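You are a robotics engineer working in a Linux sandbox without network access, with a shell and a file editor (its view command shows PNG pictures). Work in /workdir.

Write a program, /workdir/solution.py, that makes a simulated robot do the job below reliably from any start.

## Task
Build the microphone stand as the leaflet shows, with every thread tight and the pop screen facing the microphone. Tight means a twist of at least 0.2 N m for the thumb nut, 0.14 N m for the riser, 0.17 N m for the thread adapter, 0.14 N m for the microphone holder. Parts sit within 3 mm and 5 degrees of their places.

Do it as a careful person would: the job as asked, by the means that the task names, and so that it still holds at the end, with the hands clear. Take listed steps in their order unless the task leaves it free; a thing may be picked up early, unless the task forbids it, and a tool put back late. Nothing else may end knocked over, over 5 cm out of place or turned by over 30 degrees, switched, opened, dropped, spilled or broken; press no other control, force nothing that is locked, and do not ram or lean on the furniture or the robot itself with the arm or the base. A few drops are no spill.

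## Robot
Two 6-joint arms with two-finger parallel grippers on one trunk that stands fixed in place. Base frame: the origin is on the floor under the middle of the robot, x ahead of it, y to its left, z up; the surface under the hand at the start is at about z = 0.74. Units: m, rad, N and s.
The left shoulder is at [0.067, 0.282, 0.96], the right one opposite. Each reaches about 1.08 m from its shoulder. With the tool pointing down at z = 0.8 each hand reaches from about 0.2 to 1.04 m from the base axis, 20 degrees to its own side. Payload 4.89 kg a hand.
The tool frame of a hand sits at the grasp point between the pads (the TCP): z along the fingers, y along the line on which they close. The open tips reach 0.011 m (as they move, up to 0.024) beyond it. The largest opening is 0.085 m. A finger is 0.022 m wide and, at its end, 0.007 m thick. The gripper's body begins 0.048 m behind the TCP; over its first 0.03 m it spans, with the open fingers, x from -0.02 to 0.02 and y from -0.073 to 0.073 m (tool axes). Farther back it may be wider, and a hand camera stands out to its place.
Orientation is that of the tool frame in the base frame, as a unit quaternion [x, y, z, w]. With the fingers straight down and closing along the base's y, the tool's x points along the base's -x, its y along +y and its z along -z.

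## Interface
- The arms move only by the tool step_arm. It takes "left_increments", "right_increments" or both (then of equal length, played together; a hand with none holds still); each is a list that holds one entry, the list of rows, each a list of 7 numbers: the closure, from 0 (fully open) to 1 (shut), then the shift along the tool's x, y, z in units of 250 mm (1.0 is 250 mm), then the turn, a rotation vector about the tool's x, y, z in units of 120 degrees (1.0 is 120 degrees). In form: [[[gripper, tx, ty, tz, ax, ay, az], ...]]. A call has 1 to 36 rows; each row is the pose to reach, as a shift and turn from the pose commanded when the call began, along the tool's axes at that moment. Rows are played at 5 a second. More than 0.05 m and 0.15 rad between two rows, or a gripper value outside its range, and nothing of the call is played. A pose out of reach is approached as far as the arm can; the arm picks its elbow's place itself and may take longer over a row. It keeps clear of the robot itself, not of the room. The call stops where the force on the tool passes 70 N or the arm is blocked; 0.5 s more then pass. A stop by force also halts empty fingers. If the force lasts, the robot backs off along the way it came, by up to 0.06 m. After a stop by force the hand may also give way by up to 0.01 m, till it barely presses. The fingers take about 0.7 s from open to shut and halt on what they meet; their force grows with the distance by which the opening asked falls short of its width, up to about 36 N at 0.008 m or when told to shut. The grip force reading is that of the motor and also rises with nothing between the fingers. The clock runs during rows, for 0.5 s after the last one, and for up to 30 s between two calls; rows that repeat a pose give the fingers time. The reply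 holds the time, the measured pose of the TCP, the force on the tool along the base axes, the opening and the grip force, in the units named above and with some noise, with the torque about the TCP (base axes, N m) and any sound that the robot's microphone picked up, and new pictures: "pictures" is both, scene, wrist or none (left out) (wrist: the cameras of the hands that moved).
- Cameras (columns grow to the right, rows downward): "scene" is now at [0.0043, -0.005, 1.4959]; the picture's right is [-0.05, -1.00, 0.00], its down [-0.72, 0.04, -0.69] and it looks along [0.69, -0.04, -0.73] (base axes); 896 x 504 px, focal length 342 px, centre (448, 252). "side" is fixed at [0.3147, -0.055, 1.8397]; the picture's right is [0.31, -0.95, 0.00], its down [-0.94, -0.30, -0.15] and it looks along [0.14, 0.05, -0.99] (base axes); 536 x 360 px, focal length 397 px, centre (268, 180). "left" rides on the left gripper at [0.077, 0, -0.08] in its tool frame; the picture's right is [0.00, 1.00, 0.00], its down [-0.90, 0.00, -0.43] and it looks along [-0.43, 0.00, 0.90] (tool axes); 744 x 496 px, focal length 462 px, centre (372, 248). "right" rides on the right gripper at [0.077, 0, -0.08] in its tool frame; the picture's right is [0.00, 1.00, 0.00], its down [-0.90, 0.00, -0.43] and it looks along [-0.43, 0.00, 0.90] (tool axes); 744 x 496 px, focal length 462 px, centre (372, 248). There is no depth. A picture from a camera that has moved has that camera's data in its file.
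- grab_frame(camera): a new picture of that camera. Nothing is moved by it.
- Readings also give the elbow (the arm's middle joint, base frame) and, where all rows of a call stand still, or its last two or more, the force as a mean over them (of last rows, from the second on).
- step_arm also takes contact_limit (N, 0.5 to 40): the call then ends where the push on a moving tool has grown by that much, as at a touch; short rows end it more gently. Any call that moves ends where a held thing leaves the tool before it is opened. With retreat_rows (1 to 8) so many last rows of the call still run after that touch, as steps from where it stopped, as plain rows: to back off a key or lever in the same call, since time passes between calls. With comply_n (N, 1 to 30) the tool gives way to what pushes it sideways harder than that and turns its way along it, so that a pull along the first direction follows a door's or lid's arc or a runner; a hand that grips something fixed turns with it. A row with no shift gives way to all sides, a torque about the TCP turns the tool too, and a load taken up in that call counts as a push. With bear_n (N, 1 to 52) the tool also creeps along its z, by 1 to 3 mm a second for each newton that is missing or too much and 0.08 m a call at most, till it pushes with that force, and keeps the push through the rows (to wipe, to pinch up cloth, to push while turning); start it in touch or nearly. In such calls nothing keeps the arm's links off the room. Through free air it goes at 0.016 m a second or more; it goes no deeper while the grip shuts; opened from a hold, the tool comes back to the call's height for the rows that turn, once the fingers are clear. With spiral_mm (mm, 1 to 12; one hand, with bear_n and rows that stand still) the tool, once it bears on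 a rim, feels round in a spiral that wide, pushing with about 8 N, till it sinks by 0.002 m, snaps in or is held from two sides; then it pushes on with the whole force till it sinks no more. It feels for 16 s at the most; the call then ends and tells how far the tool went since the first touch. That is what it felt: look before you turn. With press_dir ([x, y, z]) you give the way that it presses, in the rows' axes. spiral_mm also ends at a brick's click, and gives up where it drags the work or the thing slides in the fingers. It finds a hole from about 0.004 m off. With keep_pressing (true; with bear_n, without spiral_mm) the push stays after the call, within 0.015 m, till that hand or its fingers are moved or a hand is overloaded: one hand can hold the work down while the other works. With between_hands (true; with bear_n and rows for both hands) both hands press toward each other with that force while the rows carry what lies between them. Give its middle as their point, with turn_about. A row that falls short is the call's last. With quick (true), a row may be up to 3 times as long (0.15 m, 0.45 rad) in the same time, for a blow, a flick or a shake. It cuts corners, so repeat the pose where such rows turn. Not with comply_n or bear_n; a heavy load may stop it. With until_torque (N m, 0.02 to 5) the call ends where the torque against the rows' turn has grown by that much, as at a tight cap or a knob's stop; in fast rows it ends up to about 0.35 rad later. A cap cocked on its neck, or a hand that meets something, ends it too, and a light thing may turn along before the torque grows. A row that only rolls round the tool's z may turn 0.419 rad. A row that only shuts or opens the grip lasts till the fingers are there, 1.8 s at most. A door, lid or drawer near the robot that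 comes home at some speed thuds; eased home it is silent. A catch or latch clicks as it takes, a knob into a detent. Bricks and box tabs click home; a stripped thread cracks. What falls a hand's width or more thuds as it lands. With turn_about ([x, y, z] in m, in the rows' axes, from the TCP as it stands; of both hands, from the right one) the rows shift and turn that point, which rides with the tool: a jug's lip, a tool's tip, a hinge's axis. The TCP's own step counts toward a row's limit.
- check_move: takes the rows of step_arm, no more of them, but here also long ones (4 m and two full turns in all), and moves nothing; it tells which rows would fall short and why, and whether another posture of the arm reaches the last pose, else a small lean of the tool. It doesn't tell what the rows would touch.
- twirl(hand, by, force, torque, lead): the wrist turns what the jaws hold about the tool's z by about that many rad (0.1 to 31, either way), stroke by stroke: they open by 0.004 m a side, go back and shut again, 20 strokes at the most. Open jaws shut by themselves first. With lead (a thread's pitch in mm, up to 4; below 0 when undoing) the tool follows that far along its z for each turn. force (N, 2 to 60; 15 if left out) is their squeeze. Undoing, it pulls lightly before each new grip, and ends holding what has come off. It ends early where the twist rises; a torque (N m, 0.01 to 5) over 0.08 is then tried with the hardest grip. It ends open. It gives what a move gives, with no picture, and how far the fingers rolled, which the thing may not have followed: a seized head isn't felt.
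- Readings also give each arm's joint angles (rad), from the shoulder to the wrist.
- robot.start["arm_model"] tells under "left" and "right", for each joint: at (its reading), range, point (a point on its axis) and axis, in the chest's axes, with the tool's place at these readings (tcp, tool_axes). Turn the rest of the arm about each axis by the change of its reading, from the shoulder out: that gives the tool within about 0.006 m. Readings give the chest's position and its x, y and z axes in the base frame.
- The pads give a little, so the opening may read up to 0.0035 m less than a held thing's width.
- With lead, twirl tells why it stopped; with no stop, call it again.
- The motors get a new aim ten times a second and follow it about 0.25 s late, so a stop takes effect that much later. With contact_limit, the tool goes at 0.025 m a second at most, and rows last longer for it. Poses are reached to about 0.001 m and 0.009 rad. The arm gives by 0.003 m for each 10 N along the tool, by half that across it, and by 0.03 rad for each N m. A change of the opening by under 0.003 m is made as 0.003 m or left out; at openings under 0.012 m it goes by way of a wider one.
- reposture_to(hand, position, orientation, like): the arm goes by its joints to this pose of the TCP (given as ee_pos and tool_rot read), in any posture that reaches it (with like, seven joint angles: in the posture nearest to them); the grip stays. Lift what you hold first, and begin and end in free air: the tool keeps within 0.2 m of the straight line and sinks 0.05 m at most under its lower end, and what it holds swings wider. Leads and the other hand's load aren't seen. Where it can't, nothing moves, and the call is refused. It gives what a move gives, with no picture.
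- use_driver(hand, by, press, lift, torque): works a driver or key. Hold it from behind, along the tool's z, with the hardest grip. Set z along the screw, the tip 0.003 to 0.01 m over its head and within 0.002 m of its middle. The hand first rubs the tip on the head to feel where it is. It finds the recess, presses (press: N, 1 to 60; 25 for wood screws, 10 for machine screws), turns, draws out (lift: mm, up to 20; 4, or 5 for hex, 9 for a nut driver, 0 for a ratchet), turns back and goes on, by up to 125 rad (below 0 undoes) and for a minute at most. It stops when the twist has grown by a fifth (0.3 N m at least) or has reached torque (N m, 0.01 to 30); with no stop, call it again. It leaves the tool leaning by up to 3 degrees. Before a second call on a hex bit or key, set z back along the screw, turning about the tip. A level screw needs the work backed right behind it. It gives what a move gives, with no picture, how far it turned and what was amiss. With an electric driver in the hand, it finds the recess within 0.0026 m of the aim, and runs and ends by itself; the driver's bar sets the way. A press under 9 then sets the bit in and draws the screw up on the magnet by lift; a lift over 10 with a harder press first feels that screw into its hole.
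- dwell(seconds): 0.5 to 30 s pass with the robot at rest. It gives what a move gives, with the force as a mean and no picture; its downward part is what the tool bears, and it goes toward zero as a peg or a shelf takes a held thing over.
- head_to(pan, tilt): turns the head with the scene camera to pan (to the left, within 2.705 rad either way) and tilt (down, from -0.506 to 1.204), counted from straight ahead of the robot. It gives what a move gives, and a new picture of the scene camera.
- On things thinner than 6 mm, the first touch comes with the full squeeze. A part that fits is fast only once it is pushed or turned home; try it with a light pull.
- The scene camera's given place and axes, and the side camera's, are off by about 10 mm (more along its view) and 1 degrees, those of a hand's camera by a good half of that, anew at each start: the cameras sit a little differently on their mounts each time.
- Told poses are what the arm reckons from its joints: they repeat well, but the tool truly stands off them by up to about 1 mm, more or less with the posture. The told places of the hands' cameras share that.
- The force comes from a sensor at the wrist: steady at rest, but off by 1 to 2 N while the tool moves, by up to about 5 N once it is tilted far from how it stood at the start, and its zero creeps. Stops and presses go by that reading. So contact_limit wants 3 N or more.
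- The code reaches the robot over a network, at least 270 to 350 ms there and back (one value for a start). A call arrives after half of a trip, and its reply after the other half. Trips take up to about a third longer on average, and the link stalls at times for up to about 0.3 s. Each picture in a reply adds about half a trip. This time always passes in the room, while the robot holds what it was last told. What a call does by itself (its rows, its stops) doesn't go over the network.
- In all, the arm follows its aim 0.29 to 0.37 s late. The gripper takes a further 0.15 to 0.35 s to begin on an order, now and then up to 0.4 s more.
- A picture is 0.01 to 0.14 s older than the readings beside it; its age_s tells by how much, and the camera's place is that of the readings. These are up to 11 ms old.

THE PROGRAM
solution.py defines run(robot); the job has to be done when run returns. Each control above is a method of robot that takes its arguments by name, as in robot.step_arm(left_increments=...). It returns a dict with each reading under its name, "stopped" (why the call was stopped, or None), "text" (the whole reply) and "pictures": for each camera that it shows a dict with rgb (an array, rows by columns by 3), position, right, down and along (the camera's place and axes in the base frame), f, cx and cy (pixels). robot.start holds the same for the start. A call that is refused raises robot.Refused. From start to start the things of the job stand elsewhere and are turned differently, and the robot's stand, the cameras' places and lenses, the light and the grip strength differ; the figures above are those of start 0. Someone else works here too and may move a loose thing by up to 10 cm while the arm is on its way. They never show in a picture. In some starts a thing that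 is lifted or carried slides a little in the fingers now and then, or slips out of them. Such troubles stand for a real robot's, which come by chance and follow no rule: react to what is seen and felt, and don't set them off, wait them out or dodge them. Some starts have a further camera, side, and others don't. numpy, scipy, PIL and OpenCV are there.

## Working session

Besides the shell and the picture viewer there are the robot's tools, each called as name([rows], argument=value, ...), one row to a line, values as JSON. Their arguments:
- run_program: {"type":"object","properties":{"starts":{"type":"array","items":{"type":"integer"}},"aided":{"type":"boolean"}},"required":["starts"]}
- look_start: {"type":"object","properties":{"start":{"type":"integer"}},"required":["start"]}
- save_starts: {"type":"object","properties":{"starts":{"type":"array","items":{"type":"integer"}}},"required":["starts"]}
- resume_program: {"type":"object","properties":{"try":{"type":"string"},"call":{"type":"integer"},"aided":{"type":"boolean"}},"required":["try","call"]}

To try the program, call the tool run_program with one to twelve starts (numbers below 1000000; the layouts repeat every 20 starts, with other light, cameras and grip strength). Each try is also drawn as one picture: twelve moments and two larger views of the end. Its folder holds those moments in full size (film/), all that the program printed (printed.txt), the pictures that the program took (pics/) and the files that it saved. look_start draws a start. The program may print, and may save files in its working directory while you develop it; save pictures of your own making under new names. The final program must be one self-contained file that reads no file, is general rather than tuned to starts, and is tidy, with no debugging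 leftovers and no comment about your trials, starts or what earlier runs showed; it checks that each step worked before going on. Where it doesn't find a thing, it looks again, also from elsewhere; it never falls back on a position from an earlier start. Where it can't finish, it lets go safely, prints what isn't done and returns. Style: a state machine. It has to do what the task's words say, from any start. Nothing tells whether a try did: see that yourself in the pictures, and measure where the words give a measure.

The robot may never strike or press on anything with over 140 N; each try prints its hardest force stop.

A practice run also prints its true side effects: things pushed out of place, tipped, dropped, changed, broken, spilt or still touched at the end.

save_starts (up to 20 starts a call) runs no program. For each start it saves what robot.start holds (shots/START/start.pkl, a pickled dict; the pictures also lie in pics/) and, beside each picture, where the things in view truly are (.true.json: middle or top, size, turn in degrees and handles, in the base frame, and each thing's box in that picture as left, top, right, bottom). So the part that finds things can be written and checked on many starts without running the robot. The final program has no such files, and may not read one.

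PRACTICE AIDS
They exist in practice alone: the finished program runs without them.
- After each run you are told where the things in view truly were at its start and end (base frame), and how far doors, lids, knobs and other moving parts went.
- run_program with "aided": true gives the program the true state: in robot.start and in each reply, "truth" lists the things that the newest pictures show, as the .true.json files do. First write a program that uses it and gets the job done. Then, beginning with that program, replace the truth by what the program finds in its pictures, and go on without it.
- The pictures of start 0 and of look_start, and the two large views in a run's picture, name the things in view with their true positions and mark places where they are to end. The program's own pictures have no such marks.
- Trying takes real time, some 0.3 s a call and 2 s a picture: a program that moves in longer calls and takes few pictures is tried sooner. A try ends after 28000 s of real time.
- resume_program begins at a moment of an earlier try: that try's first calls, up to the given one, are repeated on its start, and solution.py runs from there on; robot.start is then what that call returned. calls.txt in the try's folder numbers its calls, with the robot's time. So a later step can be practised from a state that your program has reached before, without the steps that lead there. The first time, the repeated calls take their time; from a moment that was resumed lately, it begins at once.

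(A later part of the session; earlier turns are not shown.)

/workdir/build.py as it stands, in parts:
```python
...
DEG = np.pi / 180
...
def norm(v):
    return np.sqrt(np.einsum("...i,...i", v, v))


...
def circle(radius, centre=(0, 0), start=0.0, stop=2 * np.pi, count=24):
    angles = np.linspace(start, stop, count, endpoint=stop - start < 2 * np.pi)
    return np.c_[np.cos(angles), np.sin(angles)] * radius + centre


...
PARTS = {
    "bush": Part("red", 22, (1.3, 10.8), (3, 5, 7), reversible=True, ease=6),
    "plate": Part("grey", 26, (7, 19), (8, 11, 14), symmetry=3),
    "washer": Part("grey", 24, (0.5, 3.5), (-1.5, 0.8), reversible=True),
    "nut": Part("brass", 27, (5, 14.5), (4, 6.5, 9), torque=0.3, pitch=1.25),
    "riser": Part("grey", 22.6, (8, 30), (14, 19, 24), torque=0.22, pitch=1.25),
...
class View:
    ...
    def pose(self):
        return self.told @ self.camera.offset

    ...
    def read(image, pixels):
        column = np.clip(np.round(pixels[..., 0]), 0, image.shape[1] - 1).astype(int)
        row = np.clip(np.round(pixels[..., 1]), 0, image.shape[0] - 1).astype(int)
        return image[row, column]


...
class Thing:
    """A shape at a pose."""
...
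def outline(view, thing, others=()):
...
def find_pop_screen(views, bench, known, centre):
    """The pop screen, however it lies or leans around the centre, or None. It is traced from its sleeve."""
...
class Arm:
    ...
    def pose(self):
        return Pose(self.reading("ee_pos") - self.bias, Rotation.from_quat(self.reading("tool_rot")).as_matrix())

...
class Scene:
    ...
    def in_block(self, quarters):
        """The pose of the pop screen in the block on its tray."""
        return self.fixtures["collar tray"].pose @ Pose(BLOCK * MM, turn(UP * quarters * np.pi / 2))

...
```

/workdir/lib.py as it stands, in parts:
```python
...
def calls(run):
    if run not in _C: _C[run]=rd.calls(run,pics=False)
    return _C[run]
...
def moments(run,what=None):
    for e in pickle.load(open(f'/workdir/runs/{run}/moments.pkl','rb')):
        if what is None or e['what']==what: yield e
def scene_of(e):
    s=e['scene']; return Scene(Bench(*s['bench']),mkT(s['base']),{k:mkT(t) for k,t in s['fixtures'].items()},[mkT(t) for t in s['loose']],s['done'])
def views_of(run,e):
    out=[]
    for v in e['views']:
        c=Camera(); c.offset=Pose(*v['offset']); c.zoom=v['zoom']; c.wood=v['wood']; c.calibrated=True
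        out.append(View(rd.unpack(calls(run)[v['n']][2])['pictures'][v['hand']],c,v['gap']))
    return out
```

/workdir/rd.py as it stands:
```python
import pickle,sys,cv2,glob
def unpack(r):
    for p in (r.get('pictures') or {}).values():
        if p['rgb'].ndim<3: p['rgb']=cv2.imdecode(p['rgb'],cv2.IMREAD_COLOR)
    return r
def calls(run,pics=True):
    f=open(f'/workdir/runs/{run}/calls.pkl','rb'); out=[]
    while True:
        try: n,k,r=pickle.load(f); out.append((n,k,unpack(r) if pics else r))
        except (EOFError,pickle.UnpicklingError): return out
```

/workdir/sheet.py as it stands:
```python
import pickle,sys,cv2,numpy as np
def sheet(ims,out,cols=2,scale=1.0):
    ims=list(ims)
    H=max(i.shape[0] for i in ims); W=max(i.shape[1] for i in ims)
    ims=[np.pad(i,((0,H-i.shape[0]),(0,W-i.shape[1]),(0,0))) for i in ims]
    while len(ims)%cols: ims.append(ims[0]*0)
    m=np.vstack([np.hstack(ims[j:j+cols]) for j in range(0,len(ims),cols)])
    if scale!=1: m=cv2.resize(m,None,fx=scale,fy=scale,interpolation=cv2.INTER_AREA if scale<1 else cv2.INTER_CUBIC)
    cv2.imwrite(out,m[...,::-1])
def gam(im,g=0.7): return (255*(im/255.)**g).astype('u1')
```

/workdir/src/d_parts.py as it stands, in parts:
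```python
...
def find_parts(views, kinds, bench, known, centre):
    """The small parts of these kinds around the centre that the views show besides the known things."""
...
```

View /workdir/v.png

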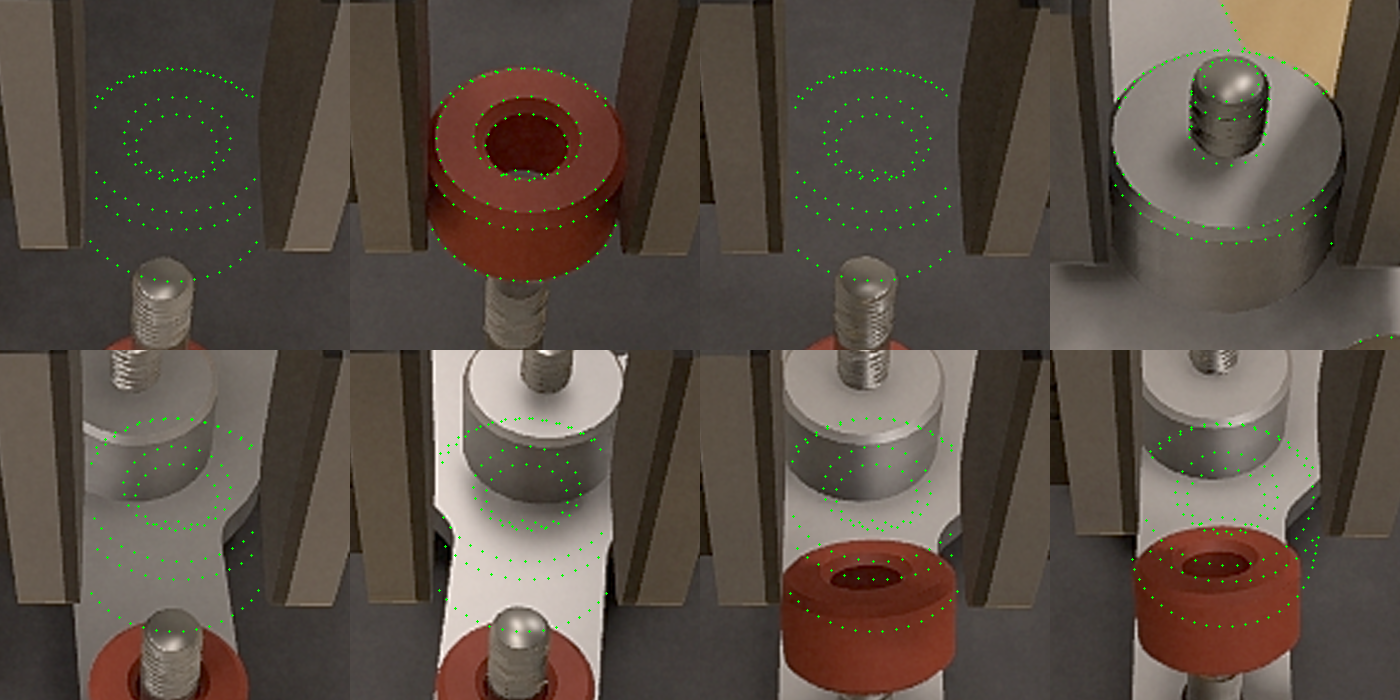

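```bash
cd /workdir && cat > an17.py <<'E'
import re,glob,collections,numpy as np
D=collections.defaultdict(list)
for f in glob.glob('runs/01[01]_start*/log.txt'):
    kind=None
    for l in open(f):
        m=re.match(r'#\d+ t\d+ (\w+) \w \d+:([a-z ]+?)( try.*)?\s*$',l)
        if m: st,kind=m.group(1),m.group(2); first=st=='MOUNT'
        m=re.match(r'\s+load \[([^\]]*)\].* m ([\d.]+)',l)
        if m and first: D[kind].append((*map(float,m.group(1).split()),float(m.group(2)))); first=False
for k,v in D.items(): print(k,' '.join('%.1f/%.1f(%d)'%(x,z,m*100) for x,y,z,m in v))
E
python3 an17.py; for s in 1 2 3; do echo == $s; sed -n '/DROP/,$p' runs/012_start$s/log.txt | cut -c1-200 | head -40; done
```

```text
bush 0.2/-0.1(86) -0.1/-0.0(86) 0.3/-0.1(85) 0.1/0.1(57) -0.4/0.1(60) -0.4/0.0(63) -0.1/-0.0(85) -0.6/0.0(65) -0.4/0.0(64) -0.1/0.0(57) -0.4/-0.1(55) -0.3/0.0(60) -0.2/0.1(60) -0.2/0.1(60) 0.3/0.1(53) -0.4/0.1(57) -0.1/0.1(56) -0.3/0.1(49) 0.3/0.1(54) -0.4/0.1(55) -0.1/0.1(57) 0.1/0.1(81) -0.3/0.0(59) -0.2/-2.5(90) 0.2/0.1(55) -2.0/-0.0(66) -0.1/0.0(65) 0.0/-0.0(64) -0.1/0.1(57) -0.1/0.0(60) -0.3/0.1(56) -0.2/0.1(56)
plate 0.2/0.1(80) -0.1/0.1(82) -0.2/0.2(82) 0.2/0.3(80)
washer -0.2/0.0(86) -0.3/-0.0(77) 0.1/0.1(77) -0.4/0.0(77) -0.4/0.0(85) -0.2/0.0(76) -0.1/0.1(69) -0.3/0.1(81) -0.2/0.1(68) -0.2/0.1(78) -0.0/0.1(78) 0.2/3.6(81)
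nut -0.1/-0.1(81) 0.2/-0.2(79) -0.2/-0.2(77) 0.1/-0.2(78) 0.0/-0.1(84) 0.1/-0.2(74) 0.0/-0.1(81) -0.1/0.1(80) -0.2/0.1(83) -0.1/-0.1(80) 0.0/-0.1(82) -0.0/-0.1(83)
riser -0.3/-0.0(78) -0.5/0.1(63) -0.4/0.1(71) -0.1/0.0(67)
collar 0.1/-0.0(89) 0.2/-0.0(83) 0.1/0.1(88) 0.2/-0.1(89)
adapter 1.3/0.1(73) -0.1/0.1(75) 0.2/-0.0(73) -0.1/-0.1(70) 0.4/-0.0(77) -0.2/-0.1(75)
holder -0.5/-0.0(56) -0.3/0.1(60) -0.1/0.2(56) 0.0/-0.1(63)
microphone 0.0/-0.1(68) -0.0/-0.3(60) 0.0/0.0(77) -0.2/-0.0(49)
windscreen 0.1/0.1(71) -0.5/0.2(73) -0.5/-0.0(74) -0.3/0.3(66)
pop screen 0.2/0.0(56) -0.1/0.0(56) -0.1/-0.0(55) 0.2/0.0(67) 0.2/-0.0(72)
== 1
   DROP pop screen 45.35
#32 t136 RECOVER r 0:pop screen try 2
#34 t142 SEARCH r 0:pop screen try 2
   base True  [ 1.3  2.  -0.2] -0.17 m 0.83
   survey 0.75,-0.25 3 new  | gone pop:0@0.754,-0.250/90 | missing {'pop screen': 1}
#40 t164 SEARCH r 0:pop screen try 2
   base True  [ 0.5 -0.  -0. ] 0.08 m 0.81
   survey 0.67,-0.28 3 new  | gone  | missing {'pop screen': 1}
#44 t196 SEARCH r 0:pop screen try 2
   base True  [-0.7 -0.8  0.1] -0.1 m 0.81
   survey 0.71,-0.03 3 new pop:86@0.611,-0.247/60 | gone  | missing {}
#47 t225 PICK r 0:pop screen try 3
   plan pop:86@0.611,-0.247/60 cost 6.6 lean 24 roll 0.0 open 23 tip 59.4 -> 0.54,-0.14 tilt 90
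   loose True [ 0.5  0.9 -0.3] 0.36 m 0.75 of 0.6 tone 0.98
   grip 5.6 14.0 34.2 [0.2 0.4 0.4] [ 0.3 -0.1  0.9]
   feel False [0.4 0.6 0.1] [ 0.1 -0.1 -0.1] gap 14
#53 t253 SET_DOWN r 0:pop screen try 3
   load [-0.   0.   0.1] tilt [ 0.  0. -0.] m 0.67  at [-54.4   0.    1.2] TRUE [-5.3 -0.5 10. ]
   feel False [-0.7 -0.1 -0.4] [ 0.  -1.   0.8] gap 14
   feel False [-0.5 -0.4 -0.3] [-0.2 -0.9  1.2] gap 14
#58 t270 SEARCH r 0:pop screen try 3
   base True  [ 0.3 -0.2  0.2] -0.11 m 0.84
Traceback (most recent call last):
  File "solution.py", line 2358, in run
    try: JOB.run()
         ~~~~~~~^^
  File "solution.py", line 1905, in run
    state = getattr(self, state.name.lower())()
  File "solution.py", line 2322, in new
    try: return old(self)
                ~~~^^^^^^
  File "solution.py", line 2039, in search
    self.scene.take_in(views, centre)
    ~~~~~~~~~~~~~~~~~~^^^^^^^^^^^^^^^
  File "solution.py", line 2313, in new
    r=old(*a,**k); after(r,b,*a,**k); return r
                   ~~~~~^^^^^^^^^^^^
  File "solution.py", line 2339, in <lambda>
    _wrap(Scene,'take_in',lambda r,b,self,views,c:say('   survey',f'{c[0]:.2f},{c[1]:.2f}',len(views),'new',' '.join(_d(t) for t in self.loose if t not in b),'| gone',' '.join(_d(t) for t in b if t no
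                                                                                                                                                                       ~~~~~~~~^^^^^^^^^^^^^^^^^^^^^^^^^
== 2
   DROP pop screen 37.85
#32 t137 RECOVER r 0:pop screen try 2
#34 t143 SEARCH r 0:pop screen try 2
   base True  [-2.7 -0.1  0.2] -0.03 m 0.86
   survey 0.70,-0.24 3 new  | gone pop:0@0.700,-0.241/90 | missing {'pop screen': 1}
#40 t166 SEARCH r 0:pop screen try 2
   base True  [-0.1 -0.   0.2] 0.11 m 0.86
   survey 0.62,-0.29 3 new  | gone  | missing {'pop screen': 1}
#44 t199 SEARCH r 0:pop screen try 2
   base True  [ 0.2  0.2 -0.4] -0.09 m 0.89
   survey 0.63,-0.03 3 new  | gone  | missing {'pop screen': 1}
#47 t227 SEARCH r 0:pop screen try 2
   base True  [ 2.5 -0.2 -0. ] 0.06 m 0.88
   survey 0.62,0.23 3 new  | gone  | missing {'pop screen': 1}
#51 t255 SEARCH l 0:pop screen try 2
   base True  [-2.6  0.1  0.3] -0.06 m 0.87
   survey 0.62,-0.29 3 new  | gone  | missing {'pop screen': 1}
#55 t290 SEARCH r 0:pop screen try 2
   base True  [-0.2  0.1 -0.3] -0.0 m 0.91
   survey 0.55,-0.18 3 new  | gone  | missing {'pop screen': 1}
#59 t320 SEARCH r 0:pop screen try 2
   survey 0.55,-0.47 3 new  | gone  | missing {'pop screen': 1}
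#62 t348 SEARCH r 0:pop screen try 2
   base True  [ 0.1 -0.4  0.2] 0.01 m 0.85
   survey 0.89,-0.18 3 new  | gone  | missing {'pop screen': 1}
#66 t377 SEARCH r 0:pop screen try 2
   survey 0.89,-0.47 3 new pop:0@0.705,-0.257/50 | gone  | missing {}
#69 t402 PICK r 0:pop screen try 3
   plan pop:0@0.705,-0.257/50 cost 0.4 lean 0 roll -1.6 open 20 tip 210.0 
   loose False [ 1.6 -1.5 -0. ] 1.11 m 0.41 of 0.5 tone 0.14
!! #72 TROUBLE in pick: the pop screen isn't where it was seen
#72 t410 RECOVER r 0:pop screen try 4
#73 t414 SEARCH r 0:pop screen try 4
   base True  [-0.2  0.1 -0.1] 0.02 m 0.84
   survey 0.71,-0.26 3 new  | gone  | missing {'pop screen': 1}
#79 t438 SEARCH r 0:pop screen try 4
   base True  [ 2.7  0.2 -0. ] 0.06 m 0.9
   survey 0.55,0.12 3 new  | gone  | missing {'pop screen': 1}
#83 t467 SEARCH l 0:pop screen try 4
   base True  [-0.5 -0.2 -0.4] -0.12 m 0.84
== 3
   DROP pop screen 32.57
#32 t139 RECOVER r 0:pop screen try 2
#34 t144 SEARCH r 0:pop screen try 2
   base True  [-0.8  1.  -1.2] 0.21 m 0.89
   survey 0.65,-0.13 3 new  | gone pop:0@0.651,-0.134/90 | missing {'pop screen': 1}
#40 t167 SEARCH r 0:pop screen try 2
   base True  [0.1 0.  0.2] -0.03 m 0.86
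   survey 0.56,-0.18 3 new  | gone  | missing {'pop screen': 1}
#44 t196 SEARCH r 0:pop screen try 2
   base True  [ 0.5 -0.3  0.1] 0.04 m 0.87
   survey 0.59,0.06 3 new  | gone  | missing {'pop screen': 1}
#47 t224 SEARCH r 0:pop screen try 2
   base True  [ 0.3 -0.7  0.9] -0.26 m 0.92
   survey 0.57,0.33 3 new  | gone  | missing {'pop screen': 1}
#51 t253 SEARCH l 0:pop screen try 2
   base True  [-0.7  1.1 -1.3] 0.21 m 0.87
   survey 0.56,-0.18 3 new  | gone  | missing {'pop screen': 1}
#55 t289 SEARCH r 0:pop screen try 2
   base True  [ 0.4 -0.   0.2] -0.03 m 0.89
   survey 0.50,-0.08 3 new  | gone  | missing {'pop screen': 1}
#59 t318 SEARCH r 0:pop screen try 2
   survey 0.50,-0.37 3 new  | gone  | missing {'pop screen': 1}
#62 t343 SEARCH r 0:pop screen try 2
   base True  [-0.4 -0.2 -0.5] -0.02 m 0.86
   survey 0.91,-0.08 3 new  | gone  | missing {'pop screen': 1}
#66 t370 SEARCH r 0:pop screen try 2
   survey 0.91,-0.37 3 new  | gone  | missing {'pop screen': 1}
#69 t390 SEARCH r 0:pop screen try 2
   base True  [ 0.8 -0.9  1.2] -0.08 m 0.91
   survey 0.50,0.22 3 new  | gone  | missing {'pop screen': 1}
#73 t417 SEARCH l 0:pop screen try 2
   base True  [-0.3 -0.   0.3] 0.13 m 0.88
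   survey 0.91,0.22 3 new  | gone  | missing {'pop screen': 1}
#76 t448 SEARCH l 0:pop screen try 2
   survey 0.50,0.52 3 new  | gone  | missing {'pop screen': 1}
#80 t478 SEARCH l 0:pop screen try 2
   survey 0.91,0.52 3 new  | gone  | missing {'pop screen': 1}
#83 t501 FINISH l 0:pop screen try 2
END t513 0
```

```bash
cd /workdir && cat src/d_parts.py
```

```text
# ------------------------------------------------------------------------------------------------
# Finding the loose parts
# ------------------------------------------------------------------------------------------------

TONES = ("red", "blue", "brass", "grey")
TRAYS = ("washer tray", "collar tray")
SUPPORTS = np.array([0, TRAY_HEIGHT, POST_HEIGHT, BASE_HEIGHT])
SLEEVE_HEIGHT = 77 * MM
SURVEY_RANGE = 0.25


def attitudes(kind):
    """Orientations spread over the ways in which a part may stand, lean or lie."""
    if kind == "plate":
        return [turn(UP * yaw) @ turn(EX * flip) for yaw in np.arange(0, 120, 8) * DEG for flip in (0, np.pi)]
    found = []
    for tilt in np.arange(0, 91 if PARTS[kind].reversible else 181, 30) * DEG:
        count = min(1 + int(np.sin(tilt) * 2 * np.pi * SHAPES[kind].reach / (7 * MM)), 30)
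        found += [turn(level(2 * np.pi * k / count) * tilt) for k in range(count)]
    return found


class Evidence:
    """What a view says for and against a part of each tone, pixel by pixel, at half its size."""

    SCALE = 0.5

    def __init__(self, view, bench, known):
        self.view = view
        self.size = rows, columns = tuple(int(length * self.SCALE) for length in view.blind.shape)
        pixels = np.stack(np.meshgrid(np.arange(columns), np.arange(rows)), -1) / self.SCALE
        shown = view.shows(pixels, 1) & bench.holds(view.on_level(pixels, bench.height), 8 * MM)
        tones = {name: cv2.pyrDown(view.tones[name].astype(np.float32))[:rows, :columns] for name in TONES + ("any",)}
        self.gains = {name: (tones[name] - 1.5 * (1 - tones["any"])) * shown for name in TONES}
        self.open = {name: shown.copy() for name in TONES}
        for thing in known:
            if thing.kind == "base":
                self.explain(thing, ("grey",))
                self.explain(Thing("socket", thing.pose), ("brass",))
            elif thing.kind == "leaflet":
                self.explain(thing, TONES, 3)
            elif thing.kind in PARTS:
                self.explain(thing, (PARTS[thing.kind].tone,))

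    def cover(self, thing):
        return thing.silhouette(self.view, self.size, scale=self.SCALE)

    def explain(self, thing, tones, margin=1):
        """Takes away what a thing of these tones accounts for or hides."""
        covered = cv2.dilate(self.cover(thing), np.ones((2 * margin + 1,) * 2, np.uint8)) > 0
        for name in TONES:
            self.open[name] &= ~covered if name in tones else ~covered | (self.gains[name] > 0.6)
            self.gains[name] *= self.open[name]

    def votes(self, tone, points):
        pixels = self.view.project(points)
        shown = self.view.shows(pixels, 1) & View.read(self.open[tone], pixels * self.SCALE)
        return View.read(self.view.tones[tone], pixels) * shown, shown

    def gain(self, thing, offsets):
        """The area that the thing would explain, less what speaks against it, at each of the offsets."""
        view, middle = self.view, thing.middle
        depth = view.pose.to_local(middle)[2]
        centre = view.project(middle) * self.SCALE
        if depth < 2 * thing.shape.reach or (np.abs(centre - view.centre * self.SCALE) > view.centre * 0.7).any():
            return np.zeros(len(offsets))
        pixel = depth / (view.focal * self.SCALE)
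        shifts = view.project(middle + offsets) * self.SCALE - centre
        half, margin = int(1.35 * thing.shape.reach / pixel) + 2, int(np.abs(shifts).max()) + 1
        centre = np.round(centre)
        template = thing.silhouette(view, (2 * half + 1,) * 2, centre - half, self.SCALE).astype(np.float32)
        window = cv2.warpAffine(self.gains[PARTS[thing.kind].tone], np.c_[np.eye(2), half + margin - centre],
                                (2 * (half + margin) + 1,) * 2, flags=cv2.INTER_NEAREST)
        return View.read(cv2.matchTemplate(window, template, cv2.TM_CCORR), shifts + margin) * pixel ** 2

    def fill(self, thing):
        """How many of the thing's open pixels may be a part's, and how many there are."""
        tone = PARTS[thing.kind].tone
        covered = (self.cover(thing) > 0) & self.open[tone]
        return np.array([(self.gains[tone][covered] > -0.25).sum(), covered.sum()])


def slide(evidence, thing, offsets):
    """The thing at the offset where it explains most, and how much that is."""
    gains = sum(each.gain(thing, offsets) for each in evidence)
    return Thing(thing.kind, thing.pose.shifted(offsets[gains.argmax()])), gains.max()


def cube(half, step, heights):
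    return (grid(np.zeros(3), half, half, step)[:, :, None] + np.outer(heights, UP)).reshape(-1, 3)


def settle(views, guess, known, bench):
    """Fits of a guess to the edges: standing on a support, lying level, and with its tilt free."""
    def fitted(pose, spans, shift, tilt):
        thing = fit_pose(views, Thing(guess.kind, pose), known, spans, (0.004, 0.004, shift, tilt, tilt, 0.2))
        thing.match = agreement(views, thing, known)[0]
        return thing

    kept = fitted(guess.pose, (6, 4, 3, 3, 2), 0.004, LEVEL[0])
    free = fitted(kept.pose, (7, 5, 4, 3, 3, 2, 2), 0.004, 0.3)
    fits = [kept] if abs(guess.pose.z[2]) < 0.01 else []
    for support in bench.height + SUPPORTS if abs(guess.pose.z[2]) > 0.99 else ():
        rise = support - kept.skin[:, 2].min()
        if abs(rise) < 7 * MM:
            thing = fitted(kept.pose.shifted(UP * rise), (4, 3, 2, 2), 0.3 * MM, LEVEL[0])
            thing.pose, thing.standing = thing.pose.shifted(UP * (support - thing.skin[:, 2].min())), True
            fits.append(fit_pose(views, thing, known, (3, 2), (0.003, 0.003, 1e-5, *LEVEL, 0.1)))
    return fits + [free]


def stands_like(thing, other):
    """Whether a freely tilted fit can't be told from a standing one."""
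    return (other.standing and not thing.standing and thing.kind == other.kind
            and norm(thing.middle - other.middle) < 3 * MM
            and angle_between(thing.pose.z, other.pose.z) * thing.shape.reach < 2.2 * MM)


def merit(thing, known, bench):
    """How believable a fit is: parts mostly stand flat, seldom upside down, and neither float nor sink in."""
    def meets(lift, solids):
        points = thing.skin + UP * lift
        inside = [solid.inside((other.pose @ solid.frame).to_local(points))
                  for other in known for solid in other.shape.solids[:solids]
                  if norm(other.middle - thing.middle) < other.shape.reach + thing.shape.reach]
        return np.any([points[:, 2] < bench.height, *inside], 0).sum()

    sunk = sum(meets(depth * MM, 1) > 2 for depth in (2.5, 4.5, 7))
    floating = meets(-3 * MM, None) == 0
    flipped = thing.pose.tilt > 130 * DEG and not PARTS[thing.kind].reversible
    return thing.match + 0.05 * thing.standing - 0.07 * flipped - 0.1 * sunk - 0.06 * floating


def guess_at(evidence, kinds, spot):
    """For each kind and way of lying, the pose that explains most around a spot, and how much that is."""
    guesses = {}
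    for kind in kinds:
        shape = SHAPES[kind]
        offsets = cube(9 * MM + 0.6 * shape.reach, 1.5 * MM + shape.reach / 50, np.arange(0, 31, 3) * MM)
        for rotation in attitudes(kind):
            origin = np.r_[(spot - rotation @ shape.middle)[:2], spot[2] - (shape.skin @ rotation[2]).min()]
            guess = slide(evidence, Thing(kind, Pose(origin, rotation)), offsets)
            x, y, z = rotation[:, 2]
            group = kind, round(z, 2), abs(z) < 0.01 and (x > 0, y > 0)
            guesses[group] = max(guess, guesses.get(group, guess), key=lambda each: each[1])
    return list(guesses.values())


def identify(evidence, kinds, spot, known, bench):
    """The part that best explains a spot of colour, or None."""
    guesses = guess_at(evidence, kinds, spot)
    most = max(gain for _, gain in guesses)
    fits = []
    for guess, gain in sorted(guesses, key=lambda each: each[0].pose.tilt):
        if gain > 0.65 * most > 0:
            for thing in settle([each.view for each in evidence], guess, known, bench):
                filled, area = sum(each.fill(thing) for each in evidence)
                if filled > 0.7 * area and area > 60 and thing.match > 0.4:
                    fits.append((thing, merit(thing, known, bench), slide(evidence, thing, np.zeros((1, 3)))[1]))
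        if any(thing.standing and score > 0.83 and gain > 0.8 * most for thing, score, gain in fits):
            break
    fits = [fit for fit in fits if not any(stands_like(fit[0], other) for other, _, _ in fits)]
    most = max([most] + [gain for _, _, gain in fits])
    return max(fits, key=lambda fit: fit[1] + 0.4 * fit[2] / most)[0] if fits else None


def floor_around(centre, bench, known):
    """A grid of places on the bench and the base, and which of them the leaflet leaves free."""
    floor = grid(np.r_[centre[:2], bench.height], SURVEY_RANGE, SURVEY_RANGE, 3 * MM)
    free = bench.holds(floor)
    for thing in known:
        x, y, _ = np.moveaxis(thing.pose.to_local(floor), -1, 0)
        if thing.kind == "base":
            floor[..., 2] += BASE_HEIGHT * (np.hypot(x, y) < 70 * MM)
        elif thing.kind == "leaflet":
            free &= (x < 0) | (np.abs(y) > 0.225)
    return floor, free


def tone_strength(evidence, tone, points):
    """How well the views agree that the points have this tone and belong to nothing known."""
    votes, shown = np.sum([each.votes(tone, points) for each in evidence], 0)
    return votes / np.maximum(shown, min(len(evidence), 2))


def find_parts(views, kinds, bench, known, centre):
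    """The small parts of these kinds around the centre that the views show besides the known things."""
    evidence = [Evidence(view, bench, known) for view in views]
    floor, free = floor_around(centre, bench, known)
    points = floor[:, :, None] + np.outer(np.arange(3, 40, 5) * MM, UP)
    found = []
    for tone in TONES:
        candidates = [kind for kind in kinds if PARTS[kind].tone == tone]
        untried = free.copy()
        for _ in range(16 * bool(candidates)):
            strength = cv2.GaussianBlur(tone_strength(evidence, tone, points), (0, 0), 2).max(-1) * untried
            if strength.max() < 0.4:
                break
            spot = floor[np.unravel_index(strength.argmax(), strength.shape)]
            thing = identify(evidence, candidates, spot, known + found, bench)
            untried &= norm(floor - spot) > 12 * MM
            if thing:
                if PARTS[thing.kind].reversible and thing.pose.z[2] < 0:
                    thing.pose = thing.pose.turned(turn(thing.pose.R[:, 0] * np.pi), thing.middle)
                found.append(thing)
                for each in evidence:
                    each.explain(thing, (tone,))
    return found


def stem_scores(views, sleeve, directions):
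    """For each direction, how well the views show the pop screen's thin stem and its disc along it."""
    heights = np.r_[6:160:6, 176:225:11] * MM
    points = sleeve + directions[:, None] * (heights - SLEEVE_HEIGHT)[:, None]
    total, count = 0.0, 0
    for view in views:
        aside = unit(np.cross(points - view.pose.p, directions[:, None])) * 12 * MM
        pixels = [view.project(points + aside * side) for side in (0, -1, 1)]
        on, left, right = [view.read(view.tones["any"], each) for each in pixels]
        shown = view.shows(pixels[0])
        total += (np.where(heights < 0.165, on - (left + right) / 2, on) * shown).sum(1)
        count += shown.sum(1)
    return total / np.maximum(count, 0.5 * len(views) * len(heights))


def find_pop_screen(views, bench, known, centre):
    """The pop screen, however it lies or leans around the centre, or None. It is traced from its sleeve."""
    evidence = [Evidence(view, bench, known) for view in views]
    floor, free = floor_around(centre, bench, known)
    points = floor[:, :, None] + np.outer(np.arange(6, 90, 4) * MM, UP)
    strength = tone_strength(evidence, "grey", points) ** 2
    strength = (cv2.GaussianBlur(strength, (0, 0), 1.7) - cv2.GaussianBlur(strength, (0, 0), 6)) * free[..., None]
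    directions = np.array([level(yaw) * np.sin(tilt) + UP * np.cos(tilt) for tilt in np.arange(0, 112, 2) * DEG
                           for yaw in np.linspace(0, 2 * np.pi, 1 + int(180 * np.sin(tilt)), endpoint=False)])
    stems = []
    while len(stems) < 16 and strength.max() > 0.15:
        sleeve = points[np.unravel_index(strength.argmax(), strength.shape)]
        strength *= norm(points - sleeve) > 8 * MM
        scores = stem_scores(views, sleeve, directions)
        stems.append((scores.max(), sleeve, directions[scores.argmax()]))
    fits = []
    for _, sleeve, direction in sorted(stems, key=lambda stem: -stem[0])[:3]:
        for roll, along in product(np.arange(0, 180, 22.5) * DEG, (-7 * MM, 7 * MM)):
            pose = Pose(sleeve - direction * (SLEEVE_HEIGHT + along), swing(UP, direction) @ turn(UP * roll))
            thing = fit_pose(views, Thing("pop screen", pose), known, (10, 8, 6, 4, 3, 2), (0.01,) * 3 + (0.3,) * 3)
            thing.match = agreement(views, thing, known)[0]
            fits.append(thing)
    return max((thing for thing in fits if thing.match > 0.45), key=lambda thing: thing.match, default=None)
```

```bash
cd /workdir && cat > an18.py <<'E'
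from lib import *
for s in (1,2,3,4,6):
    C=calls(f'012_start{s}'); last=None
    for n,(name,k,r) in enumerate(C):
        p=[t for t in r.get('truth') or [] if t.get('name')=='pop screen']
        if p:
            d=(p[0]['centre'],p[0]['yaw'],p[0]['tilt'])
            if d!=last and n>27: print(s,n,d,p[0]['foot_top_z'])
            last=d
E
python3 an18.py | awk '{c[$1]++; if (c[$1]<7) print}'; (timeout 280 python3 grab.py 012_start2 & timeout 280 python3 grab.py 012_start3; wait) 2>&1 | tail -3; ls runs/012_start2 runs/012_start3 | grep mom
```

```text
1 28 ([0.751, -0.25, 0.895], -89.0, 0) [0.779, 1.011]
1 29 ([0.754, -0.25, 0.911], -89.0, 0) [0.795, 1.027]
1 30 ([0.611, -0.246, 0.761], -90.0, 87) [0.734, 0.788]
1 52 ([0.611, -0.246, 0.761], -89.0, 87) [0.734, 0.788]
1 53 ([0.611, -0.245, 0.78], -84.0, 99) [0.741, 0.818]
1 54 ([0.524, -0.03, 0.776], -165.0, 102) [0.731, 0.822]
2 28 ([0.707, -0.257, 0.895], -88.0, 0) [0.779, 1.011]
2 29 ([0.701, -0.242, 0.903], -88.0, 0) [0.787, 1.019]
2 30 ([0.702, -0.242, 0.865], -89.0, 0) [0.749, 0.981]
3 28 ([0.65, -0.15, 0.895], -90.0, 0) [0.779, 1.011]
3 29 ([0.651, -0.134, 0.898], -90.0, 0) [0.782, 1.014]
3 30 ([0.595, -0.021, 0.763], -166.0, 90) [0.755, 0.771]
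4 28 ([0.809, -0.263, 0.895], -92.0, 0) [0.779, 1.011]
4 29 ([0.79, -0.264, 0.923], -92.0, 0) [0.807, 1.039]
4 30 ([0.816, -0.293, 0.759], -116.0, 88) [0.73, 0.787]
4 64 ([0.816, -0.293, 0.758], -116.0, 88) [0.73, 0.787]
4 65 ([0.816, -0.293, 0.758], -117.0, 88) [0.73, 0.787]
4 66 ([0.816, -0.294, 0.787], -117.0, 88) [0.759, 0.815]
6 28 ([0.796, -0.261, 0.895], -86.0, 0) [0.779, 1.011]
6 29 ([0.792, -0.254, 0.911], -86.0, 0) [0.795, 1.027]
6 30 ([0.74, -0.253, 0.871], -87.0, 27) [0.763, 0.979]
6 31 ([0.651, -0.197, 0.758], -62.0, 84) [0.726, 0.79]
6 53 ([0.651, -0.197, 0.789], -62.0, 84) [0.756, 0.821]
6 54 ([0.795, -0.262, 0.902], 180.0, 0) [0.786, 1.018]
pick: the pop screen isn't where it was seen
no pop screen is to be seen
not mounted: pop screen
moments.pkl
moments.pkl
```

```bash
cd /workdir && cat > t4.py <<'E'
from lib import *
def true_pop(run,n):
    for m in range(n,0,-1):
        p=[t for t in calls(run)[m][2].get('truth') or [] if t.get('name')=='pop screen']
        if p: return p[0]
ims=[]
for run in sys.argv[1:]:
    for e in list(moments(run,'take_in'))[2:5]:
        sc=scene_of(e); V=views_of(run,e); tp=true_pop(run,e['n']); c=np.array(tp['centre'])
        sc.loose=[t for t in sc.loose if t.kind!='pop screen']
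        t0=time.time(); p=find_pop_screen(V,sc.bench,sc.things,e['centre'])
        print(run,e['n'],e['centre'],c,p and (p.middle,p.pose.tilt/DEG,p.match),round(time.time()-t0,1))
        if len(ims)%6<6 and norm((c-e['centre'])[:2])<.16 and len(ims)<(6 if run==sys.argv[1] else 12):
            for v in V:
                im=gam(v.rgb).copy()
                if p:
                    for q in outline(v,p,sc.things).pixels: cv2.circle(im,(int(q[0]),int(q[1])),1,(0,255,0),-1)
                ims.append(cv2.resize(im,(558,372)))
while len(ims)%3: ims.append(ims[-1]*0)
cv2.imwrite('v.png',np.vstack([np.hstack(ims[i:i+3]) for i in range(0,len(ims),3)])[...,::-1])
E
python3 t4.py 012_start2 012_start3
```

```text
012_start2 40 [ 0.7  -0.24  0.87] [ 0.7  -0.24  0.86] None 14.2
012_start2 44 [ 0.62 -0.29  0.74] [ 0.7  -0.24  0.86] None 12.7
012_start2 47 [ 0.63 -0.03  0.74] [ 0.7  -0.24  0.86] None 9.5
012_start3 40 [ 0.65 -0.13  0.87] [ 0.59 -0.02  0.76] None 8.8
012_start3 44 [ 0.56 -0.18  0.74] [ 0.59 -0.02  0.76] None 12.5
012_start3 47 [0.59 0.06 0.74] [ 0.59 -0.02  0.76] None 8.3
```

View /workdir/v.png

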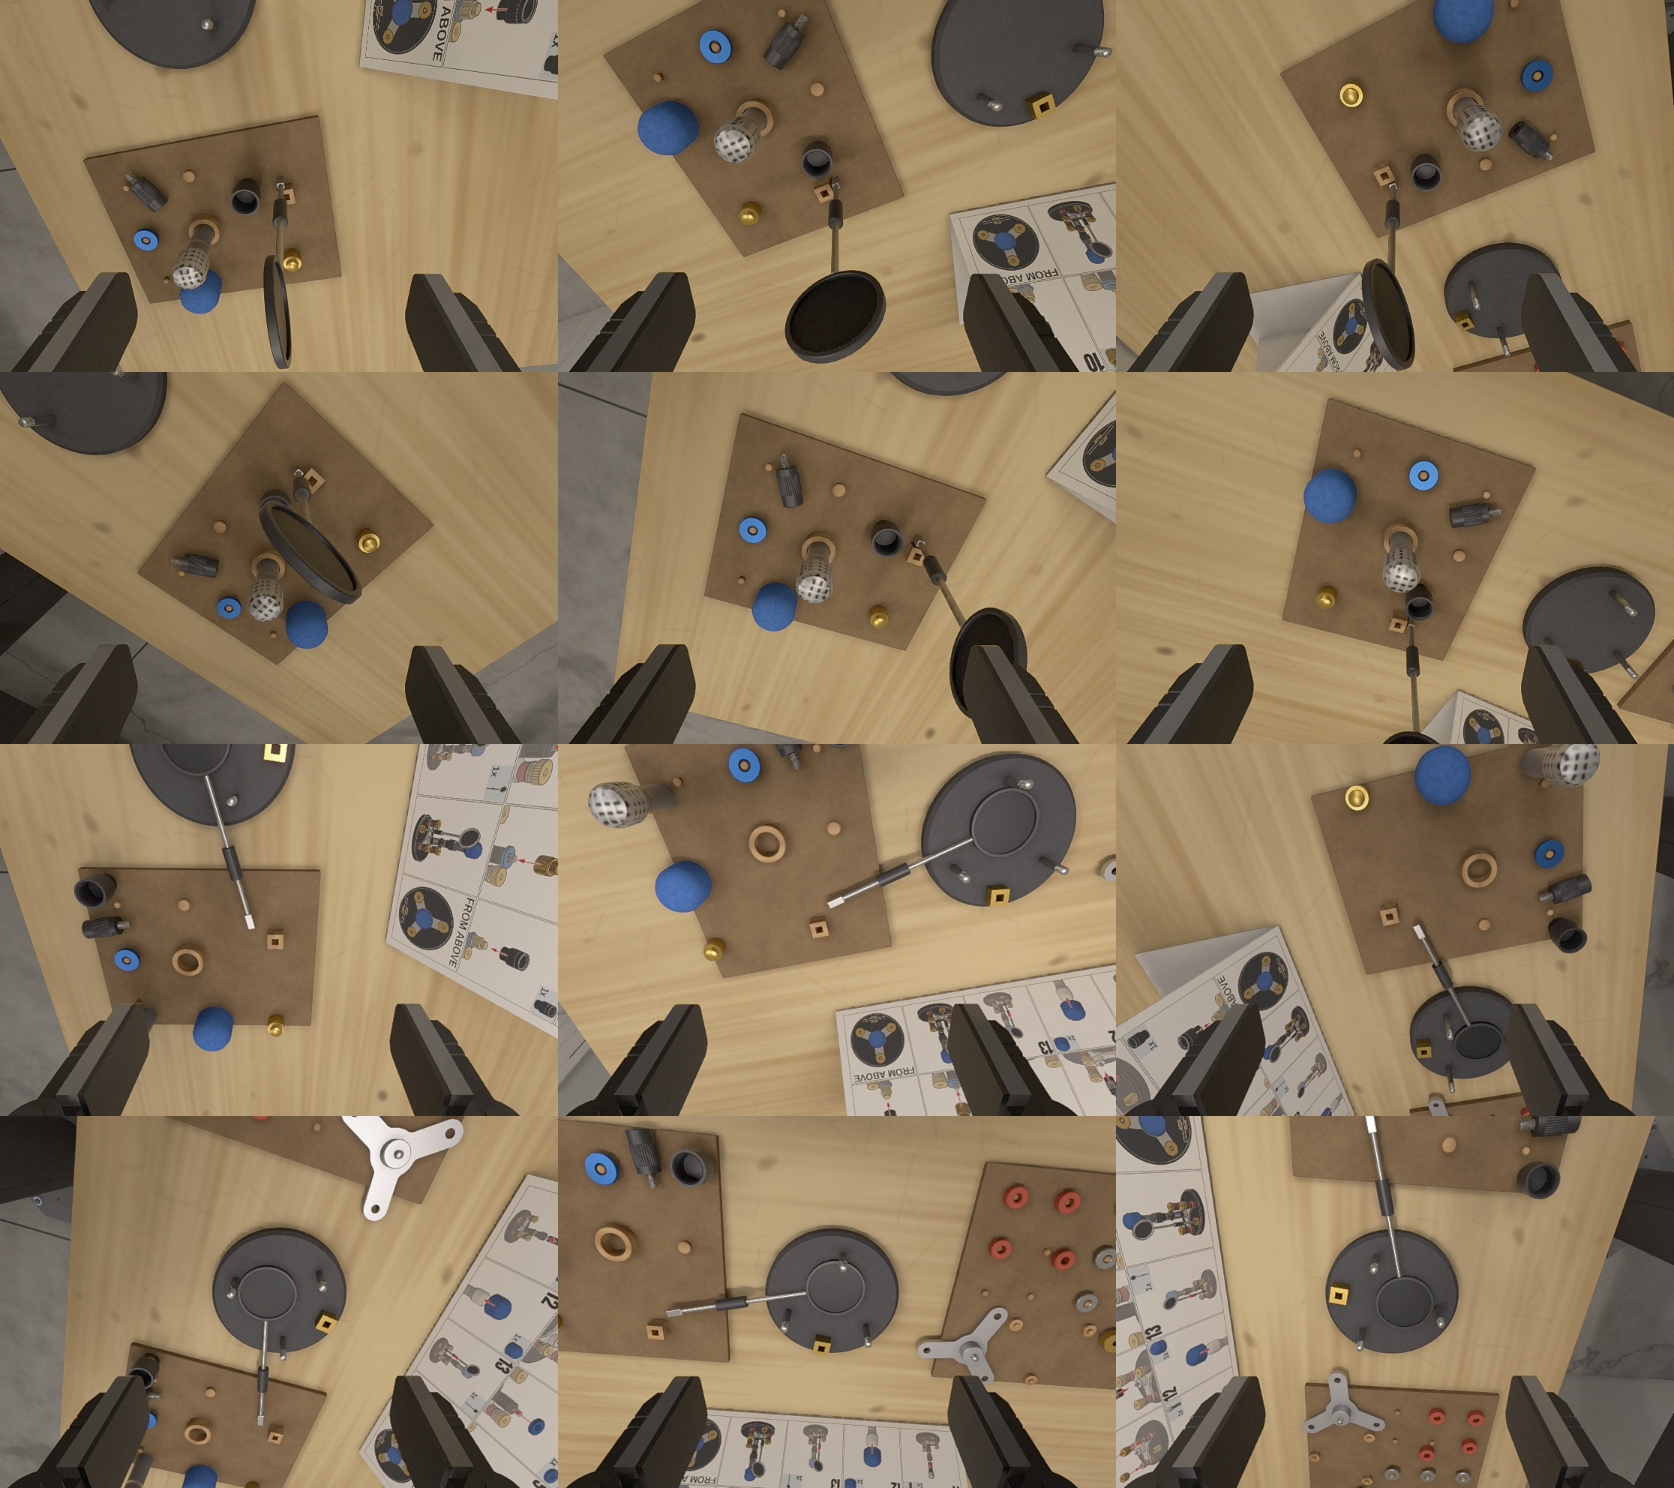

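```bash
cd /workdir && cat > t5.py <<'E'
from lib import *
import inspect
src=open('src/d_parts.py').read(); src=src[src.index('def find_pop_screen'):].replace("    return max((thing","    global DBG; DBG=stems,fits\n    return max((thing")
exec(src)
for run,ks in (('012_start2',(2,3)),('012_start3',(2,3,4))):
    for k in ks:
        e=list(moments(run,'take_in'))[k]
        sc=scene_of(e); V=views_of(run,e)
        sc.loose=[t for t in sc.loose if t.kind!='pop screen']
        p=find_pop_screen(V,sc.bench,sc.things,e['centre']); stems,fits=DBG
        print(run,k,len(stems))
        for s in sorted(stems,key=lambda s:-s[0])[:5]: print('  %.2f'%s[0],s[1]*1e3,s[2])
        print('  ',[round(f.match,2) for f in fits][:32])
E
python3 t5.py
```

```text
012_start2 2 16
  0.44 [ 547.32 -226.46  770.65] [ 0.38 -0.61  0.69]
  0.43 [ 544.32 -223.46  762.65] [ 0.38 -0.64  0.67]
  0.40 [ 544.32 -229.46  746.65] [ 0.39 -0.51  0.77]
  0.37 [ 550.32 -229.46  762.65] [ 0.41 -0.65  0.64]
  0.37 [ 553.32 -235.46  770.65] [ 0.14 -0.35  0.93]
   [np.float64(0.16), np.float64(0.14), np.float64(0.17), np.float64(0.16), np.float64(0.16), np.float64(0.15), np.float64(0.17), np.float64(0.16), np.float64(0.18), np.float64(0.17), np.float64(0.19), np.float64(0.18), np.float64(0.17), np.float64(0.15), np.float64(0.18), np.float64(0.16), np.float64(0.15), np.float64(0.16), np.float64(0.15), np.float64(0.17), np.float64(0.16), np.float64(0.14), np.float64(0.19), np.float64(0.16), np.float64(0.17), np.float64(0.16), np.float64(0.17), np.float64(0.19), np.float64(0.15), np.float64(0.16), np.float64(0.15), np.float64(0.16)]
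012_start2 3 16
  0.41 [ 555.5  -239.04  774.65] [-0.05  0.4   0.91]
  0.40 [ 558.5  -242.04  766.65] [-0.32 -0.26  0.91]
  0.38 [ 552.5  -236.04  766.65] [-0.02  0.41  0.91]
  0.37 [ 543.5  -218.04  766.65] [0.12 0.12 0.98]
  0.37 [ 549.5  -230.04  774.65] [0.02 0.34 0.94]
   [np.float64(0.07), np.float64(0.07), np.float64(0.07), np.float64(0.07), np.float64(0.07), np.float64(0.07), np.float64(0.08), np.float64(0.09), np.float64(0.08), np.float64(0.1), np.float64(0.1), np.float64(0.14), np.float64(0.09), np.float64(0.1), np.float64(0.08), np.float64(0.07), np.float64(0.08), np.float64(0.09), np.float64(0.08), np.float64(0.09), np.float64(0.08), np.float64(0.09), np.float64(0.09), np.float64(0.11), np.float64(0.11), np.float64(0.1), np.float64(0.12), np.float64(0.14), np.float64(0.1), np.float64(0.13), np.float64(0.08), np.float64(0.1)]
012_start3 2 16
  0.47 [ 482.9  -271.73  750.1 ] [-0.06  0.47  0.88]
  0.40 [ 482.9  -268.73  826.1 ] [ 0.06 -0.09  0.99]
  0.40 [ 473.9  -271.73  826.1 ] [0.02 0.5  0.87]
  0.40 [ 437.9  -139.73  758.1 ] [0.45 0.38 0.81]
  0.39 [ 482.9  -271.73  814.1 ] [0.07 0.   1.  ]
   [np.float64(0.07), np.float64(0.06), np.float64(0.08), np.float64(0.07), np.float64(0.06), np.float64(0.07), np.float64(0.09), np.float64(0.1), np.float64(0.07), np.float64(0.1), np.float64(0.07), np.float64(0.11), np.float64(0.07), np.float64(0.08), np.float64(0.06), np.float64(0.06), np.float64(0.2), np.float64(0.18), np.float64(0.18), np.float64(0.17), np.float64(0.17), np.float64(0.15), np.float64(0.17), np.float64(0.13), np.float64(0.18), np.float64(0.16), np.float64(0.18), np.float64(0.17), np.float64(0.18), np.float64(0.17), np.float64(0.19), np.float64(0.17)]
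012_start3 3 16
  0.49 [ 480.66 -269.84  762.1 ] [-0.09  0.05  0.99]
  0.47 [ 480.66 -272.84  746.1 ] [-0.04  0.1   0.99]
  0.47 [ 480.66 -272.84  754.1 ] [-0.02  0.14  0.99]
  0.46 [ 483.66 -266.84  770.1 ] [-0.12  0.06  0.99]
  0.45 [ 441.66 -137.84  766.1 ] [0.05 0.27 0.96]
   [np.float64(0.16), np.float64(0.14), np.float64(0.16), np.float64(0.15), np.float64(0.17), np.float64(0.18), np.float64(0.21), np.float64(0.18), np.float64(0.19), np.float64(0.18), np.float64(0.17), np.float64(0.15), np.float64(0.15), np.float64(0.15), np.float64(0.16), np.float64(0.14), np.float64(0.14), np.float64(0.15), np.float64(0.15), np.float64(0.16), np.float64(0.17), np.float64(0.18), np.float64(0.2), np.float64(0.17), np.float64(0.19), np.float64(0.19), np.float64(0.14), np.float64(0.15), np.float64(0.13), np.float64(0.13), np.float64(0.13), np.float64(0.13)]
012_start3 4 16
  0.48 [ 460.24 -132.4   766.1 ] [-0.4   0.39  0.83]
  0.46 [ 448.24 -132.4   778.1 ] [-0.26  0.5   0.83]
  0.43 [ 457.24 -132.4   774.1 ] [-0.23  0.48  0.85]
  0.40 [ 451.24 -132.4   766.1 ] [-0.55  0.38  0.74]
  0.39 [454.24 -90.4  790.1 ] [0.02 0.03 1.  ]
   [np.float64(0.15), np.float64(0.19), np.float64(0.14), np.float64(0.19), np.float64(0.12), np.float64(0.15), np.float64(0.15), np.float64(0.14), np.float64(0.16), np.float64(0.16), np.float64(0.17), np.float64(0.13), np.float64(0.14), np.float64(0.1), np.float64(0.11), np.float64(0.13), np.float64(0.12), np.float64(0.15), np.float64(0.07), np.float64(0.15), np.float64(0.08), np.float64(0.1), np.float64(0.06), np.float64(0.09), np.float64(0.11), np.float64(0.1), np.float64(0.08), np.float64(0.08), np.float64(0.07), np.float64(0.08), np.float64(0.08), np.float64(0.07)]
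```

```bash
cd /workdir && cat > t5.py <<'E'
from lib import *
src=open('src/d_parts.py').read(); src=src[src.index('def find_pop_screen'):].replace("    return max((thing","    global DBG; DBG=stems,fits\n    return max((thing")
exec(src)
run=sys.argv[1]; known=[]
for k in (0,1):
    e=list(moments(run,'take_in'))[k]; sc=scene_of(e); V=views_of(run,e)
    pop=[Thing('pop screen',sc.in_block(0))]
    known+=find_parts(V,[k for k in PARTS if k!='pop screen'],sc.bench,sc.stand+list(sc.fixtures.values())+pop+known,e['centre'])
print([t.kind for t in known])
for k in (2,3,4):
    e=list(moments(run,'take_in'))[k]
    sc=scene_of(e); V=views_of(run,e)
    sc.loose=known
    p=find_pop_screen(V,sc.bench,sc.things,e['centre']); stems,fits=DBG
    print(run,k,len(stems),p and (p.middle*1e3,p.pose.tilt/DEG,p.match))
    for s in sorted(stems,key=lambda s:-s[0])[:4]: print('  %.2f'%s[0],s[1]*1e3,s[2])
    print('  ',[round(float(max(f.match for f in fits[i:i+16])),2) for i in range(0,len(fits),16)])
E
python3 t5.py 012_start2 > o1.txt & python3 t5.py 012_start3 > o2.txt; wait; cat o1.txt o2.txt
```

```text
['windscreen', 'collar', 'adapter', 'holder', 'riser', 'microphone', 'bush', 'bush', 'bush', 'bush', 'bush', 'bush', 'nut', 'nut', 'nut', 'plate', 'washer', 'washer', 'washer']
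012_start2 2 6 (array([ 701.29, -243.95,  865.32]), np.float64(1.6807242309247592), np.float64(0.5287951669755072))
  0.54 [ 706.32 -238.46  826.65] [0.02 0.03 1.  ]
  0.51 [ 700.32 -244.46  818.65] [ 0.01 -0.07  1.  ]
  0.51 [ 700.32 -244.46  826.65] [-0.02 -0.07  1.  ]
  0.46 [ 667.32 -466.46  810.65] [0.12 0.8  0.59]
   [0.44, 0.53, 0.4]
012_start2 3 11 None
  0.54 [ 702.5  -242.04  810.65] [0.1  0.09 0.99]
  0.54 [ 699.5  -242.04  818.65] [0.08 0.19 0.98]
  0.52 [ 702.5  -242.04  826.65] [0.05 0.2  0.98]
  0.51 [ 702.5  -242.04  766.65] [0.06 0.03 1.  ]
   [0.38, 0.25, 0.24]
012_start2 4 5 None
  0.56 [ 702.87 -247.72  758.65] [-0.49  0.5   0.72]
  0.51 [ 696.87 -238.72  770.65] [-0.19  0.72  0.67]
  0.45 [ 693.87 -229.72  778.65] [-0.16  0.75  0.64]
  0.37 [ 708.87 -253.72  754.65] [-0.53  0.61  0.59]
   [0.18, 0.16, 0.12]
['windscreen', 'collar', 'adapter', 'holder', 'riser', 'microphone', 'bush', 'bush', 'bush', 'bush', 'bush', 'bush', 'nut', 'nut', 'nut', 'plate', 'washer', 'washer', 'washer']
012_start3 2 16 (array([594.4 , -20.73, 760.37]), np.float64(91.98802492260386), np.float64(0.679988392862841))
  0.77 [605.9  -64.73 762.1 ] [-0.27  0.96 -0.07]
  0.74 [608.9  -70.73 754.1 ] [-0.19  0.97 -0.17]
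  0.74 [605.9  -64.73 770.1 ] [-0.24  0.97  0.03]
  0.74 [605.9  -73.73 766.1 ] [-0.24  0.97  0.07]
   [0.68, 0.67, 0.66]
012_start3 3 16 (array([594.52, -20.44, 762.07]), np.float64(90.51253591613141), np.float64(0.6604680603152959))
  0.75 [609.66 -74.84 762.1 ] [-0.24  0.97 -0.07]
  0.75 [606.66 -65.84 762.1 ] [-0.28  0.96  0.03]
  0.72 [603.66 -62.84 770.1 ] [-0.24  0.97  0.07]
  0.71 [ 618.66 -113.84  766.1 ] [-0.22  0.96 -0.17]
   [0.49, 0.66, 0.59]
012_start3 4 16 (array([594.88, -20.91, 762.3 ]), np.float64(90.7113728146043), np.float64(0.680994083890054))
  0.84 [607.24 -75.4  766.1 ] [-0.25  0.96  0.14]
  0.82 [607.24 -66.4  766.1 ] [-0.27  0.96  0.1 ]
  0.78 [607.24 -63.4  758.1 ] [-0.24  0.97  0.03]
  0.78 [607.24 -72.4  758.1 ] [-0.28  0.96 -0.03]
   [0.53, 0.68, 0.64]
```

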